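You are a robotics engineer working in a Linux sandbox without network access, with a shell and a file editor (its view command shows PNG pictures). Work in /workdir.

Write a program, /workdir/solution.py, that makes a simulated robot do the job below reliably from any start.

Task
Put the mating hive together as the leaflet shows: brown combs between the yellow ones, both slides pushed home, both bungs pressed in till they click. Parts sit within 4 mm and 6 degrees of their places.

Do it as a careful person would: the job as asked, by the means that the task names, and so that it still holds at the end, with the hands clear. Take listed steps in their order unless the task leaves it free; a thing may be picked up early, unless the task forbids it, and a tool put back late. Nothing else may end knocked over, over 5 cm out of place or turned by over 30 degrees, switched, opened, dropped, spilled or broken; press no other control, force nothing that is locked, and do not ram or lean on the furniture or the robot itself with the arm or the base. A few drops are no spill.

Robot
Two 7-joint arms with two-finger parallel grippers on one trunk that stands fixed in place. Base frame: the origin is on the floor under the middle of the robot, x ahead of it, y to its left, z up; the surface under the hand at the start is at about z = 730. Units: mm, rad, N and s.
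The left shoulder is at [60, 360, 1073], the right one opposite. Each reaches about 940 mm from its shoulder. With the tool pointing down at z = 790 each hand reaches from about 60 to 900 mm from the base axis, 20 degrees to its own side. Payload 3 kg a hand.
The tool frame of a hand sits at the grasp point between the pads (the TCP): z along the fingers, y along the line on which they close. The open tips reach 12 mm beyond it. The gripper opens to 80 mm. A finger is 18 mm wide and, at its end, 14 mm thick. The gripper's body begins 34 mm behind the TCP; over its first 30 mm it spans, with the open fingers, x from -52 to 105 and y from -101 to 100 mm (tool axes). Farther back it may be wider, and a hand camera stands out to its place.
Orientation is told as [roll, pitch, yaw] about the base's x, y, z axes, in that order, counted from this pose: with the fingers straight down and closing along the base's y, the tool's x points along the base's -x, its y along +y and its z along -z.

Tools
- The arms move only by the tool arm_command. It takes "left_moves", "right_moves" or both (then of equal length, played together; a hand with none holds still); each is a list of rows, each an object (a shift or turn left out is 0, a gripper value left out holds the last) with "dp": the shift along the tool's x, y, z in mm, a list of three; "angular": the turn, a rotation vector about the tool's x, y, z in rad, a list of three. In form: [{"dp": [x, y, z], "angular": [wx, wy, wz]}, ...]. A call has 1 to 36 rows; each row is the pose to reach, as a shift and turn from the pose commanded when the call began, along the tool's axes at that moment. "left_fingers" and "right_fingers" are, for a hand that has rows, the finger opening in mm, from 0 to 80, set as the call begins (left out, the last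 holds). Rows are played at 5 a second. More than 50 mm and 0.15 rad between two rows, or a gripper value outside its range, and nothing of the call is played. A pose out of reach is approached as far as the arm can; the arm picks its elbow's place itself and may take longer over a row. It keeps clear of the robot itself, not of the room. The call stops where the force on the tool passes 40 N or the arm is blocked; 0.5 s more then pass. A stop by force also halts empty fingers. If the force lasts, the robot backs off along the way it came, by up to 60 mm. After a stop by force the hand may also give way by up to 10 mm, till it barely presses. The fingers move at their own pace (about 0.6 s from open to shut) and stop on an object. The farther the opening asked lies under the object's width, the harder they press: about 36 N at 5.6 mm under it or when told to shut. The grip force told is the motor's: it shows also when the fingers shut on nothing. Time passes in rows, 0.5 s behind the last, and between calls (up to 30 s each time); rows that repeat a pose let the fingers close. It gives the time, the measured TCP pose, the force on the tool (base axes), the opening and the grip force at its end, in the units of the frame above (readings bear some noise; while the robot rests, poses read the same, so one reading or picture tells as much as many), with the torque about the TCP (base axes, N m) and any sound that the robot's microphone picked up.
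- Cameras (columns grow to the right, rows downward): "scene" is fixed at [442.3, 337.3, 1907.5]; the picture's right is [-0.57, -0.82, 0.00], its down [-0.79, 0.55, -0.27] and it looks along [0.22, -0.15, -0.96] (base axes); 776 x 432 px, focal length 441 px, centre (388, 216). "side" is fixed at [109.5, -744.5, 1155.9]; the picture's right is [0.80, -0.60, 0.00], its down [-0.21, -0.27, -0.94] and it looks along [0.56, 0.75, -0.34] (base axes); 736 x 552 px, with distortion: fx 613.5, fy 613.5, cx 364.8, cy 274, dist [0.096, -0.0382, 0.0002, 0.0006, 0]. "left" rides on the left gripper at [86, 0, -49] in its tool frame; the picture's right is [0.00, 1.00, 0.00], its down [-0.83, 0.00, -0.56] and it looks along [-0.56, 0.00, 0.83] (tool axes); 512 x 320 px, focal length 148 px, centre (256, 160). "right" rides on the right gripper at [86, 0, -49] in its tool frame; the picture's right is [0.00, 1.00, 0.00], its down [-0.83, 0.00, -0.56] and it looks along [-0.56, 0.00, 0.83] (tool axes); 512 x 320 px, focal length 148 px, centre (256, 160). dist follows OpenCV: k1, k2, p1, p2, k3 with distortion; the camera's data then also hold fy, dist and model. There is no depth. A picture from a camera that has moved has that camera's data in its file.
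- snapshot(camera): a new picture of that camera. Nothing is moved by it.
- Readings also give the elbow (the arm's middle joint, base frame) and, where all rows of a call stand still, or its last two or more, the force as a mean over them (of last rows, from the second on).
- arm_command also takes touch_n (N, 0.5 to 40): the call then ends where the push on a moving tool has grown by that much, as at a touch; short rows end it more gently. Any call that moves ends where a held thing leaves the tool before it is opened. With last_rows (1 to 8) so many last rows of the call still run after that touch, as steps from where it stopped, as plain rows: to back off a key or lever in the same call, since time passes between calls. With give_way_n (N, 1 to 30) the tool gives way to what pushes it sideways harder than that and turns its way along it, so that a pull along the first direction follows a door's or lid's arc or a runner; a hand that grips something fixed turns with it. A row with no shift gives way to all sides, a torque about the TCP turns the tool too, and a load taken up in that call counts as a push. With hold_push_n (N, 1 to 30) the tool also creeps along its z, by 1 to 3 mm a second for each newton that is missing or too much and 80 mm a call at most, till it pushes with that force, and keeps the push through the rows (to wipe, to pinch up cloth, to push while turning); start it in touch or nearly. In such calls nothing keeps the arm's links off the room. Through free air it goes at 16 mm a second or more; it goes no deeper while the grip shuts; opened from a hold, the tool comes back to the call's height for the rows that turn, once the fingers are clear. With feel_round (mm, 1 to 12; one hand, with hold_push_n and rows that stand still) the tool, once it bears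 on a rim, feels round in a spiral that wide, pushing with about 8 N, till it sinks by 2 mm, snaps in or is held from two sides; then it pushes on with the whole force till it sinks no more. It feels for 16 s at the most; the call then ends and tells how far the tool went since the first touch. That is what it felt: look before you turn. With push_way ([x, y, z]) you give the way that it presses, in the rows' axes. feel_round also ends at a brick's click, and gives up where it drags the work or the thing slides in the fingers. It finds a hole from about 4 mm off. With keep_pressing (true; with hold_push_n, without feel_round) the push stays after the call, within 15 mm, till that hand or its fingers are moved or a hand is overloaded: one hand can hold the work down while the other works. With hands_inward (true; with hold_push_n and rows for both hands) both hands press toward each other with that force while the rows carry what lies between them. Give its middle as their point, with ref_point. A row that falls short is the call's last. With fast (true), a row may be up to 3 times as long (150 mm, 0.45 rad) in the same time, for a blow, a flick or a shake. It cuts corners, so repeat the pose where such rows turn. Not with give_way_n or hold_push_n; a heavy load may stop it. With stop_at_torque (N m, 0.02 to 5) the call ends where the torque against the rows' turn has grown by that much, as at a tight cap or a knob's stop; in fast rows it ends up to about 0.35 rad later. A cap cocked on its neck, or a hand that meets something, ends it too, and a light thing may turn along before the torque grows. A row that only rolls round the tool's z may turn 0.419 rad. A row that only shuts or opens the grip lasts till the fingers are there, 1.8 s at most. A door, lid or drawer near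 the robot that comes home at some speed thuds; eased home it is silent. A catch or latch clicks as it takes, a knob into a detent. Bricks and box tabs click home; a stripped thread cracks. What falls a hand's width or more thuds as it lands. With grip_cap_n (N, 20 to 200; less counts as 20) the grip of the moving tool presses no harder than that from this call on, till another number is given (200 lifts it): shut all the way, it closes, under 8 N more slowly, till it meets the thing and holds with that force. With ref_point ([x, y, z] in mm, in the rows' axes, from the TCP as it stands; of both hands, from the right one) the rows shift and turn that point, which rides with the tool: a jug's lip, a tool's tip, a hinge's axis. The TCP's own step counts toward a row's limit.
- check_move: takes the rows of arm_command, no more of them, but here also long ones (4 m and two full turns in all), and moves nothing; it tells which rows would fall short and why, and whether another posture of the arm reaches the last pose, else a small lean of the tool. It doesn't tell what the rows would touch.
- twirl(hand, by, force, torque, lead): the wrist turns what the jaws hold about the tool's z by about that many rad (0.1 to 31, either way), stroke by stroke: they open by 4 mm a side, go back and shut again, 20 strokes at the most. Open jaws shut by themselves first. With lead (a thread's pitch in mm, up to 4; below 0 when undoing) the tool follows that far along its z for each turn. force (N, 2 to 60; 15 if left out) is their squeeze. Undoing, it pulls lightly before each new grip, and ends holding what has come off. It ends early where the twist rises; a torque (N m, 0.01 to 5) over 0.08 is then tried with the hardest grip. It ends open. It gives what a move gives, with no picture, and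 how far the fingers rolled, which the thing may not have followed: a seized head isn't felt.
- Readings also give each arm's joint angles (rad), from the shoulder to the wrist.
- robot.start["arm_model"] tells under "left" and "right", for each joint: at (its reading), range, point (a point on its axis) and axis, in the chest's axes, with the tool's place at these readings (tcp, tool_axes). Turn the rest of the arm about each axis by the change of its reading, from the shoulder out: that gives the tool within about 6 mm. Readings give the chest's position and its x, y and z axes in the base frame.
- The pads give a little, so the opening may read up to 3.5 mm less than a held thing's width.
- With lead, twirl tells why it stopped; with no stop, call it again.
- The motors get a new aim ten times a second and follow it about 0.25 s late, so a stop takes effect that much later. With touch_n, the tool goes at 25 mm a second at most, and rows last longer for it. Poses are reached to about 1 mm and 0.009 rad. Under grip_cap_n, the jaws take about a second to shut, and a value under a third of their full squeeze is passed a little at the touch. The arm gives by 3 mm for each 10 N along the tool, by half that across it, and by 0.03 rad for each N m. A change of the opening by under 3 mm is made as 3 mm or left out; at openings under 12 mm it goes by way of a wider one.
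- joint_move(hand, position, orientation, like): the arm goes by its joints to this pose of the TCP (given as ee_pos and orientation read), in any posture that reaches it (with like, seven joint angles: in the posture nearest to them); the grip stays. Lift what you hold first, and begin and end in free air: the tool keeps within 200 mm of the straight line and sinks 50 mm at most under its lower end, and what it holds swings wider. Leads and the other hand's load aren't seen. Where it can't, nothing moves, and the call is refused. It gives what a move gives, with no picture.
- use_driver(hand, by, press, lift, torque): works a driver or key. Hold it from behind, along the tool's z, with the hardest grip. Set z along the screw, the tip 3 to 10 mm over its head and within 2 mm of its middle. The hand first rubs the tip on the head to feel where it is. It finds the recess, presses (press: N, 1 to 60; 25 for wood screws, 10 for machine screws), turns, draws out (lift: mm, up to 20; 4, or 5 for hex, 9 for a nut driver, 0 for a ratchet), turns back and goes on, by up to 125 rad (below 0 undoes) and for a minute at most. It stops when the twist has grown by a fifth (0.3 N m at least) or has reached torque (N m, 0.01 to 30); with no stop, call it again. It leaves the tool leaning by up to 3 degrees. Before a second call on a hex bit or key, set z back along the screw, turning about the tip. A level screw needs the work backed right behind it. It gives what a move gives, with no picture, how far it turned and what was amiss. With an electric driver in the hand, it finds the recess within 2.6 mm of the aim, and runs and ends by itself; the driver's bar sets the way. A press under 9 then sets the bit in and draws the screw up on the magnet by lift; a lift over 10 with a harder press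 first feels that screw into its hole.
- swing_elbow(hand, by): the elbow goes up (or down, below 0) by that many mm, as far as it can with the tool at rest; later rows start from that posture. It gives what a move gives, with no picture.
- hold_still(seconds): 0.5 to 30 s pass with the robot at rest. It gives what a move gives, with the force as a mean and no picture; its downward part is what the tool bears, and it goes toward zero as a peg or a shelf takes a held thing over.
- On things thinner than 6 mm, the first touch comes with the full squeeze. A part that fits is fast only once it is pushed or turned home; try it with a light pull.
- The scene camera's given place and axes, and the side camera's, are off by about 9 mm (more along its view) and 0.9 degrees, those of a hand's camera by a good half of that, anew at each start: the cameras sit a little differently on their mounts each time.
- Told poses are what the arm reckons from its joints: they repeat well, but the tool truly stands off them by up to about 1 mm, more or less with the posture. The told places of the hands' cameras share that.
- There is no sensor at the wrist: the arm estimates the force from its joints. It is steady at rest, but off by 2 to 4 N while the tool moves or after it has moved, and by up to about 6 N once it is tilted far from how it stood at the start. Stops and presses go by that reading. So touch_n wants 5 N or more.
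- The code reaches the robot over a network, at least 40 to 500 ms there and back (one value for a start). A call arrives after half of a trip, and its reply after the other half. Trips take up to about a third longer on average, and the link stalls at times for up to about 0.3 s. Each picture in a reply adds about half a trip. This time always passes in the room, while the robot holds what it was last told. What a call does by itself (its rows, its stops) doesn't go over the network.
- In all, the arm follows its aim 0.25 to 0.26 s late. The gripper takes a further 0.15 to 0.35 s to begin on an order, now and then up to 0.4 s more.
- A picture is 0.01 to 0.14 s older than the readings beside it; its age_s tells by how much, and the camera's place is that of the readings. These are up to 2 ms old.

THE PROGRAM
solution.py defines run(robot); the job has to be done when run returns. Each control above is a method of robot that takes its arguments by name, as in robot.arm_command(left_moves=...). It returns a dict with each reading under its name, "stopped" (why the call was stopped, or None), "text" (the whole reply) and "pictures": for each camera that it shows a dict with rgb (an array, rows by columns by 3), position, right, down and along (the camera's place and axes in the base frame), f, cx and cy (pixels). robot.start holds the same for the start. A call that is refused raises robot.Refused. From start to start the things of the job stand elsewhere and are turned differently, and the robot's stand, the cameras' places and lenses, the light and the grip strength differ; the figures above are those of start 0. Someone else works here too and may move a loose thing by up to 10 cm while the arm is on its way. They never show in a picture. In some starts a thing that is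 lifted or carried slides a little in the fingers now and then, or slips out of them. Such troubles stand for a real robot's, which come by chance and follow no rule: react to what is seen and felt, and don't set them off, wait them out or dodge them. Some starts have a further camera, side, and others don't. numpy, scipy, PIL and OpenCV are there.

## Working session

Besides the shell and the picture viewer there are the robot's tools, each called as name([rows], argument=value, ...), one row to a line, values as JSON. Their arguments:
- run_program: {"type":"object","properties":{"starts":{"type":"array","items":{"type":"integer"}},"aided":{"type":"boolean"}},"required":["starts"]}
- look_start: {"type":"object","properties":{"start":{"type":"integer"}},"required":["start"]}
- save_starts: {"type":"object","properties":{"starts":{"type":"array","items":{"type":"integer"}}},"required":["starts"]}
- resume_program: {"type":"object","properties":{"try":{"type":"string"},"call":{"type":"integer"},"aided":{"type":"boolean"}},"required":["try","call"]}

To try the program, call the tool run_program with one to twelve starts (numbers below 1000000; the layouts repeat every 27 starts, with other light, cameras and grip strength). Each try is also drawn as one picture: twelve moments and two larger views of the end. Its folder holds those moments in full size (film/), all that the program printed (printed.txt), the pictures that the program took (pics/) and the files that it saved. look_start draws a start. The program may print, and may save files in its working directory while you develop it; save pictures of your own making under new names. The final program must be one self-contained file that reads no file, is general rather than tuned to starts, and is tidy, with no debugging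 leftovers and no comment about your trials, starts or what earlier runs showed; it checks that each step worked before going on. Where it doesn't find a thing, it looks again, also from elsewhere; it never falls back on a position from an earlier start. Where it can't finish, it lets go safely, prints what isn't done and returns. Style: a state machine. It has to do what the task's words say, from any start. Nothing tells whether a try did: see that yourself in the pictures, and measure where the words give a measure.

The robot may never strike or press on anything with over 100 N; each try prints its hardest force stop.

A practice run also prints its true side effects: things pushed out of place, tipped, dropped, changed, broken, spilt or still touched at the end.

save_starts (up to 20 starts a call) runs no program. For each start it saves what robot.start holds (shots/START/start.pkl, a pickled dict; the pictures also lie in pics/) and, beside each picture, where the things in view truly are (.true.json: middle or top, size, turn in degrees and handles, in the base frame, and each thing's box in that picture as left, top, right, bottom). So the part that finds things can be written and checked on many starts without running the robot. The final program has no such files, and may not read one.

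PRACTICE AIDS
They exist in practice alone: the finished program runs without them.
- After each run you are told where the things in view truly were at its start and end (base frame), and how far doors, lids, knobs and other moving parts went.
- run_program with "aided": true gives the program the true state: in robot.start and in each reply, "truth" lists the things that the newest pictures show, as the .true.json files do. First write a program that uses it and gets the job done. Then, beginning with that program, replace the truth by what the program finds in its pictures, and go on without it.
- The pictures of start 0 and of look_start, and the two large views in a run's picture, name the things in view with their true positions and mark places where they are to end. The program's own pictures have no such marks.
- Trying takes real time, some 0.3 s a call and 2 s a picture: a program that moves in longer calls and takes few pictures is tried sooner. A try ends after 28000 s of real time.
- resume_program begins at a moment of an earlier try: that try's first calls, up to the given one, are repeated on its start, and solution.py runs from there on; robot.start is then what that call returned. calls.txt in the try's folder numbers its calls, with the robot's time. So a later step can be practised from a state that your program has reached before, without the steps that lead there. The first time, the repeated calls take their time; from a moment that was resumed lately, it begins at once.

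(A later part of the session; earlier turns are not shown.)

View /tmp/b.png

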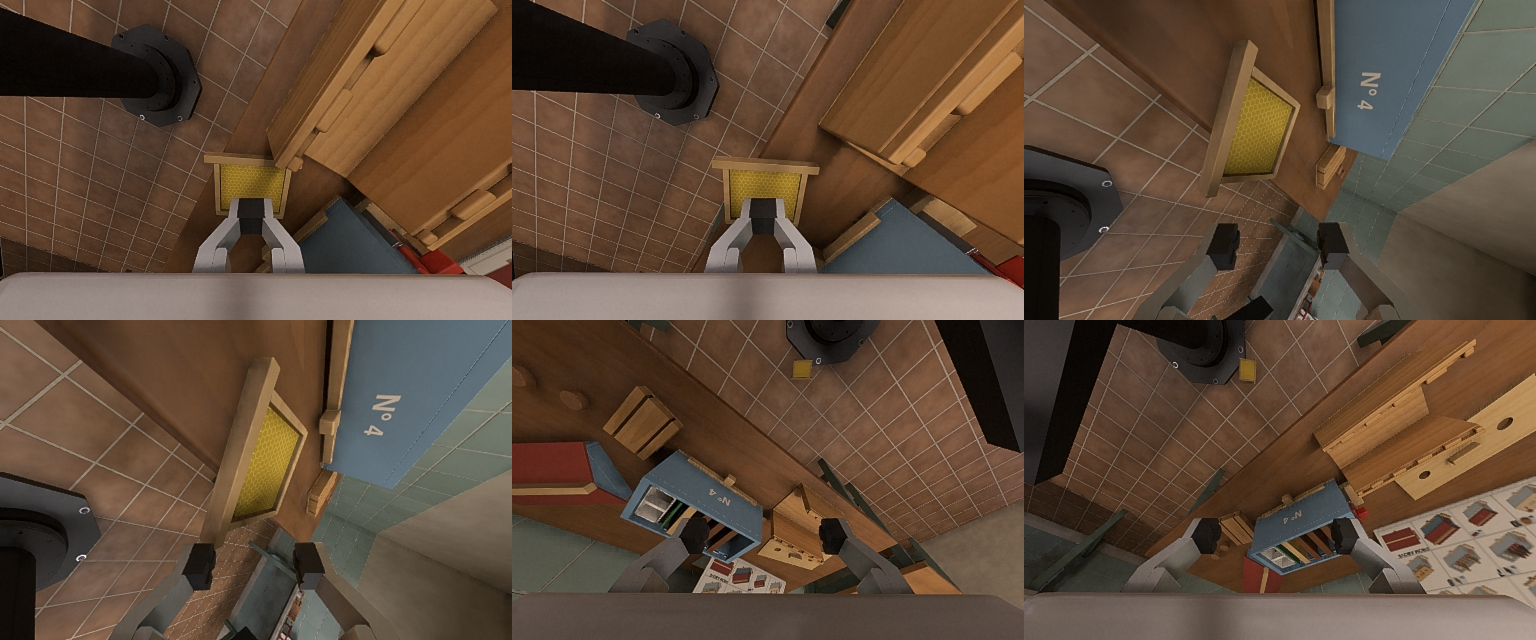

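```bash
cd /workdir && sed -n 128,156p src/f_plan.py | cut -c1-140; grep -n "^def bench_clear" -A10 src/f_plan.py; sed -n 296,352p src/f_plan.py
```

```text
}
# For a part that has fallen over: further grips, and the attitudes in which it can rest halfway to upright.
RESCUES = {
    "gate": ([grip for x, z, opening in ((0, 58, 76), (0, 64, 68), (5, 28, 70)) for lean in range(-132, 130, 12)
              for grip in slanted(x, z, lean, 59.6, opening, (76 - opening) / 20)]
             + [replace(grip, cost=grip.cost + 1) for grip in round_rim(29.8, 74, 4, 26)], [turn("y", GATE_RESTS[1])]),
    "grid": (round_rim(54, 104, 3.8, 26, 10), [turn("x", 90), turn("x", -90), turn("x", 180)]),
    "feeder": (round_rim(51, 98.4, 46.2, 68, 12) + [grip for way in (-1, 1) for lean in (36, 42, 50)
                                                    for grip in slanted(way * 3, 92, way * lean, 8, 28)],
               [turn("x", 90), turn("x", -90)]),
    "bung": ([grip for yaw in range(0, 360, 30) for lean in (42, 48, 62, 75, 90, 105, 120, 133)
              for grip in slanted(0, 0, lean, 33.6, 56, 0, shift(z=16 if lean < 90 else 7) @ turn("z", yaw)
                                  @ turn("y", -lean) @ shift(z=3) @ turn("y", lean))]
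             + [grip for yaw in range(0, 180, 15) for grip in fan(0, 0, 13, yaw, 33.6, 44, (0, 20), 1.0)]
             + [replace(grip, pose=shift(z=22.4) @ turn("x", 180) @ grip.pose)
                for yaw in range(0, 180, 15) for grip in fan(0, 0, 3, yaw, 33.6, 48, (0, 15, 30), 1.0)], [turn("y", 90)]),
    **dict.fromkeys(FRAMES, (round_rim(50, 92, 15.4, 32) + by_lugs() + fan(0, 0, 87.5, 90, 16, 26, cost=1.0),
                             [turn("x", 82.4), turn("x", -82.4)])),
}
CANTED = {"grid": canted(round_rim(54, 104, 3.8, 32, 11, 45), 20, 32, 44),
          "feeder": canted(round_rim(51, 98.4, 46.2, 78, 11, 45), 20, 28),
          **dict.fromkeys(FRAMES, canted(round_rim(50, 92, 15.4, 46, 11, 45), 20, 30, 40))}
# Where shut fingertips can press on a part to draw it in, from its middle, and at what cost.
DRAWS = {"roof": [(x, y, abs(x) / 60 + abs(y) / 4) for x in (0, -70, 70, -120, 120) for y in (0, -50, 50)],
         "crown": [(x, y, abs(x) / 60) for x in (0, -112, 112) for y in (-52, 52)]}
# Where they can press on a fallen part, from its middle: a frame only on its bars.
HOLDS = {**dict.fromkeys(FRAMES, [(0, 0, 41), (0, 46, 0), (0, -46, 0), (0, 0, -42)]),
         **dict.fromkeys(("grid", "feeder"), [(0, 0, 0), (0, 30, 0), (0, -30, 0), (0, 0, 30), (0, 0, -30)])}
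# Where shut fingertips can push a part home, in the axes of its host and from its origin, and at what cost.
183:def bench_clear(shape, pose, margin):
184-    if apply(pose, shape.corners)[:, 2].min() > TABLE + margin:
185-        return True
186-    x, _, z = apply(pose, np.vstack([shape.corners, shape.shell])).T
187-    return not ((z < TABLE + margin) & (x > Planner.edge - margin - 4)).any()
188-
189-
190-def hand_clear(hand, tool, opening, things, margin=0.5):
191-    """Whether the fingers keep that margin from the bench and the things, and the arm a wider one."""
192-    for shape, pose in hand_bodies(tool, opening):
193-        room = margin if shape is FINGER else margin + 2.5
                and all(hand_clear(hand, place.at(offset) @ grip.pose, grip.width, self.others) for offset in place.way))

    def way_free(self, place):
        """Whether the thing itself has room on its way in."""
        hive = place.host and (place.host.host or place.host)
        strangers = without(self.others, *family(hive, self.others)) if hive else self.others
        return all(shape_clear(member.shape, member.pose, strangers, 3 if place.host else 14)
                   for offset in place.way for member in self.copies(place.at(offset)))

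    def beginnings(self):
        """The hands and grips that can take the thing from where it is."""
        return (option for option in self.holds if self.can_take(*option[1:], self.pose))

    def endings(self, places):
        """The hands and grips that can put the thing in one of these places."""
        found, options = set(), [(*option, place) for place in filter(self.way_free, places) for option in self.puts(place)]
        for cost, hand, grip, place in sorted(options, key=lambda option: option[0]):
            if (hand, grip) not in found and self.can_put(hand, grip, place):
                found.add((hand, grip))
                yield cost, hand, grip

    def direct(self, places):
        """The easiest transfer with one grip to any of these places, or None."""
        can_take = lru_cache(None)(partial(self.can_take, pose=self.pose))
        options = [(cost + winding(hand, self.pose @ grip.pose, place.at() @ grip.pose) / 300, hand, grip, place)
                   for place in places if self.way_free(place) for cost, hand, grip in self.puts(place, self.holds)]
        for _, hand, grip, place in sorted(options, key=lambda option: option[0]):
            if can_take(hand, grip) and self.can_put(hand, grip, place):
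                return Transfer(self.thing, hand, grip, place)
        return None

    def spots(self):
        """Groups of places in which the thing could be set down, the handiest first."""
        rests = [resting(self.thing.kind, attitude) for attitude in self.attitudes]
        if self.thing.kind == "grid":
            return ([Place(block, slot @ flip @ rest, *SLOT_WAYS["block"]) for rest in rests for flip in FLIPS]
                    for block in self.others if block.kind == "block" for slot in BLOCK_SLOTS)
        spots = SPOTS[abs(SPOTS[:, 1]) <= 320][:60]
        if self.fallen:  # To turn a part over, the hand needs room on two sides.
            room = np.min([other.shape.distance(apply(inverse(other.pose), SPOTS)) for other in self.others], 0)
            spots = np.vstack([SPOTS[room > 115][::2][:12], spots])
        rests = [turn("z", yaw) @ rest for rest in rests for yaw in range(0, 360, 30)]
        brink = self.edge + (15 if self.canted else 30)
        return ([Place(None, on_table(x, y, 0) @ rest) for rest in rests
                 if x + apply(rest, self.thing.shape.corners)[:, 0].min() > brink] for x, y, _ in spots)

    def arrivals(self, place):
        """A place of rest, and if there are any, the places from which the thing tips into it."""
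        if not self.tip or place.pose[2, 0] > 0.5:
            return [place]
        tip, corners = turn("y", self.tip), self.thing.shape.corners
        pivot = corners[apply(place.pose @ tip, corners)[:, 2].argmin()]
        spins = range(0, 360, 30) if self.thing.kind == "bung" and place.pose[2, 0] < -0.5 else [0]  # A bung is round.
        return [place] + [Place(None, place.pose @ about(pivot, tip) @ turn("z", spin), settled=place.pose) for spin in spins]

    def rests(self, places, beginnings=None):
        """Free places, in reach of one of these beginnings, from which one grip takes the thing to one of these places."""
```

```bash
cd /workdir && cmp solution.py runs/071_start375/solution.py && echo "solution.py = tested build"; grep -nE "open\(|imwrite|pickle|truth|debug|TODO|trial|start [0-9]" solution.py | head; sed -n '/def seated/,/def accept/p' solution.py | head -24
timeout 20 python - <<'EOF'
import numpy as np
# end truth, from the run's reply: body x, y, yaw; then floor, gate, grid, feeder, five frames, crown, roof, bungs (x, y)
R={361:(790,17,-85,769,-3,779,148,797,-62,799,-98,783,101,786,67,789,33,792,-2,795,-38,791,-2,792,-1,784,77,798,-82),
365:(731,26,-90,710,9,730,158,732,-53,733,-89,731,111,730,76,730,41,730,6,732,-29,732,9,731,8,731,89,733,-71),
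366:(751,-43,-90,729,-62,751,89,751,-121,752,-159,750,41,750,6,750,-29,752,-64,752,-98,752,-60,752,-61,752,20,752,-140),
368:(742,-15,-95,719,-31,754,117,737,-92,733,-130,750,70,747,35,743,0,740,-35,738,-69,741,-33,740,-33,747,47,734,-113),
369:(731,8,-90,710,-11,731,140,732,-71,732,-108,731,93,730,58,731,23,730,-12,730,-47,731,-10,731,-11,731,70,731,-90),
370:(730,26,-90,708,8,730,158,731,-52,731,-89,730,111,729,77,731,42,729,7,730,-29,730,9,731,8,729,89),
371:(730,5,-90,709,-13,730,137,731,-74,731,-111,730,90,729,55,729,20,730,-14,730,-50,731,-12,730,-12,np.nan,np.nan,731,-92),
372:(731,-15,-90,710,-32,731,118,731,-92,733,-128,732,70,731,36,731,1,731,-34,731,-69,731,-33,732,-33,731,47,732,-113),
373:(729,6,-90,707,-11,730,138,728,-72,731,-109,729,91,729,57,729,21,729,-13,729,-49,730,-11,730,-13,730,69,730,-91),
374:(730,88,-90,708,69,730,220,730,10,730,-28,731,173,730,137,729,103,729,68,731,33,732,70,731,71,731,150,732,-10),
375:(729,-3,-89,708,-21,727,129,730,-82,730,-118,728,81,729,46,730,11,730,-23,730,-58,730,-23,729,-22,np.nan,np.nan,731,-103)}
N=np.array([(-21.5,-18),(0,132),(0,-78),(0,-115),(0,85),(0,50),(0,15),(0,-20),(0,-55),(0,-18),(0,-18),(0,62),(0,-98)])
for s,r in R.items():
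    a=np.radians(r[2]+90);M=np.array([[np.cos(a),-np.sin(a)],[np.sin(a),np.cos(a)]]);p=(np.reshape(r[3:],(-1,2))-r[:2])@M
    print(s,'largest miss %.1f mm'%np.nanmax(np.linalg.norm(p-N[:len(p)],axis=1)),end='; ')
EOF
```

```text
solution.py = tested build
923:                trial = middles + steps[:, :3] * shape.radius / 3, Rotation.from_rotvec(steps[:, 3:] / 2) * turns
924:                tried = self._score(*trial, edges)
926:                middles, scores = np.where(better, trial[0], middles), np.maximum(scores, tried)
927:                turns = Rotation.from_quat(np.where(better, trial[1].as_quat(), turns.as_quat()))
    def seated(self, slack=0.0):
        """Whether the part is in its place; a bung must have clicked, or be right down after the hardest pushes."""
        out, aside, angle = self.misses()
        if self.kind == "bung":
            return (self.clicked or self.pushes > 2 and out < 1.2) and max(abs(out), aside) < 5
        return (-4 < out - slack < (1.8 if self.kind == "floor" else 3.0) and angle < (2.2 if self.kind in FRAMES else 5.5)
                and aside - slack < {"crown": 2.2, "grid": 5.0}.get(self.kind, 3.3))


def leaflet():
    return ([Step("floor slide", "floor", shift(0, -69, 8.7), [(0, -134, 25), 134, 70, 14], (128, 119), outward=(0, -1, 0)),
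             Step("entrance slide", "gate", shift(-139, 0, 16.5), [(-10, 0, 66), 62, 0], (53, 47)),
             Step("queen grid", "grid", shift(GROOVE, 0, 17), [120, 0], (94, 87)),
             Step("feeder", "feeder", shift(95.5, 0, 17), [120, 0], (108, 90))]
            + [Step(f"brown comb {k}", "comb", shift(NOTCHES[k], 0, 29), [108, 0], (14, 2)) for k in (2, 1, 3)]
            + [Step("yellow frame by the grid", "foundation", shift(NOTCHES[4], 0, 29), [108, 7.5], (14, 8)),
               Step("yellow frame by the entrance", "foundation", shift(NOTCHES[0], 0, 29), [108, 11.5], (14, 12)),
               Step("crown board", "crown", shift(0, 0, 125), [20, 0], (3, 2))]
            + [Step(f"bung {k + 1}", "bung", shift(x, 0, 0), [22, 0], (7, 5), host="crown") for k, x in enumerate(HOLES)]
            + [Step("roof", "roof", shift(0, 0, 111.5), [52, 0], (22, 17), (14, 9))])


# ----------------------------------------------------------------- the bench

361 largest miss 1.9 mm; 365 largest miss 2.2 mm; 366 largest miss 1.4 mm; 368 largest miss 1.9 mm; 369 largest miss 1.4 mm; 370 largest miss 1.4 mm; 371 largest miss 1.4 mm; 372 largest miss 2.8 mm; 373 largest miss 2.0 mm; 374 largest miss 2.0 mm; 375 largest miss 2.1 mm; 
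```

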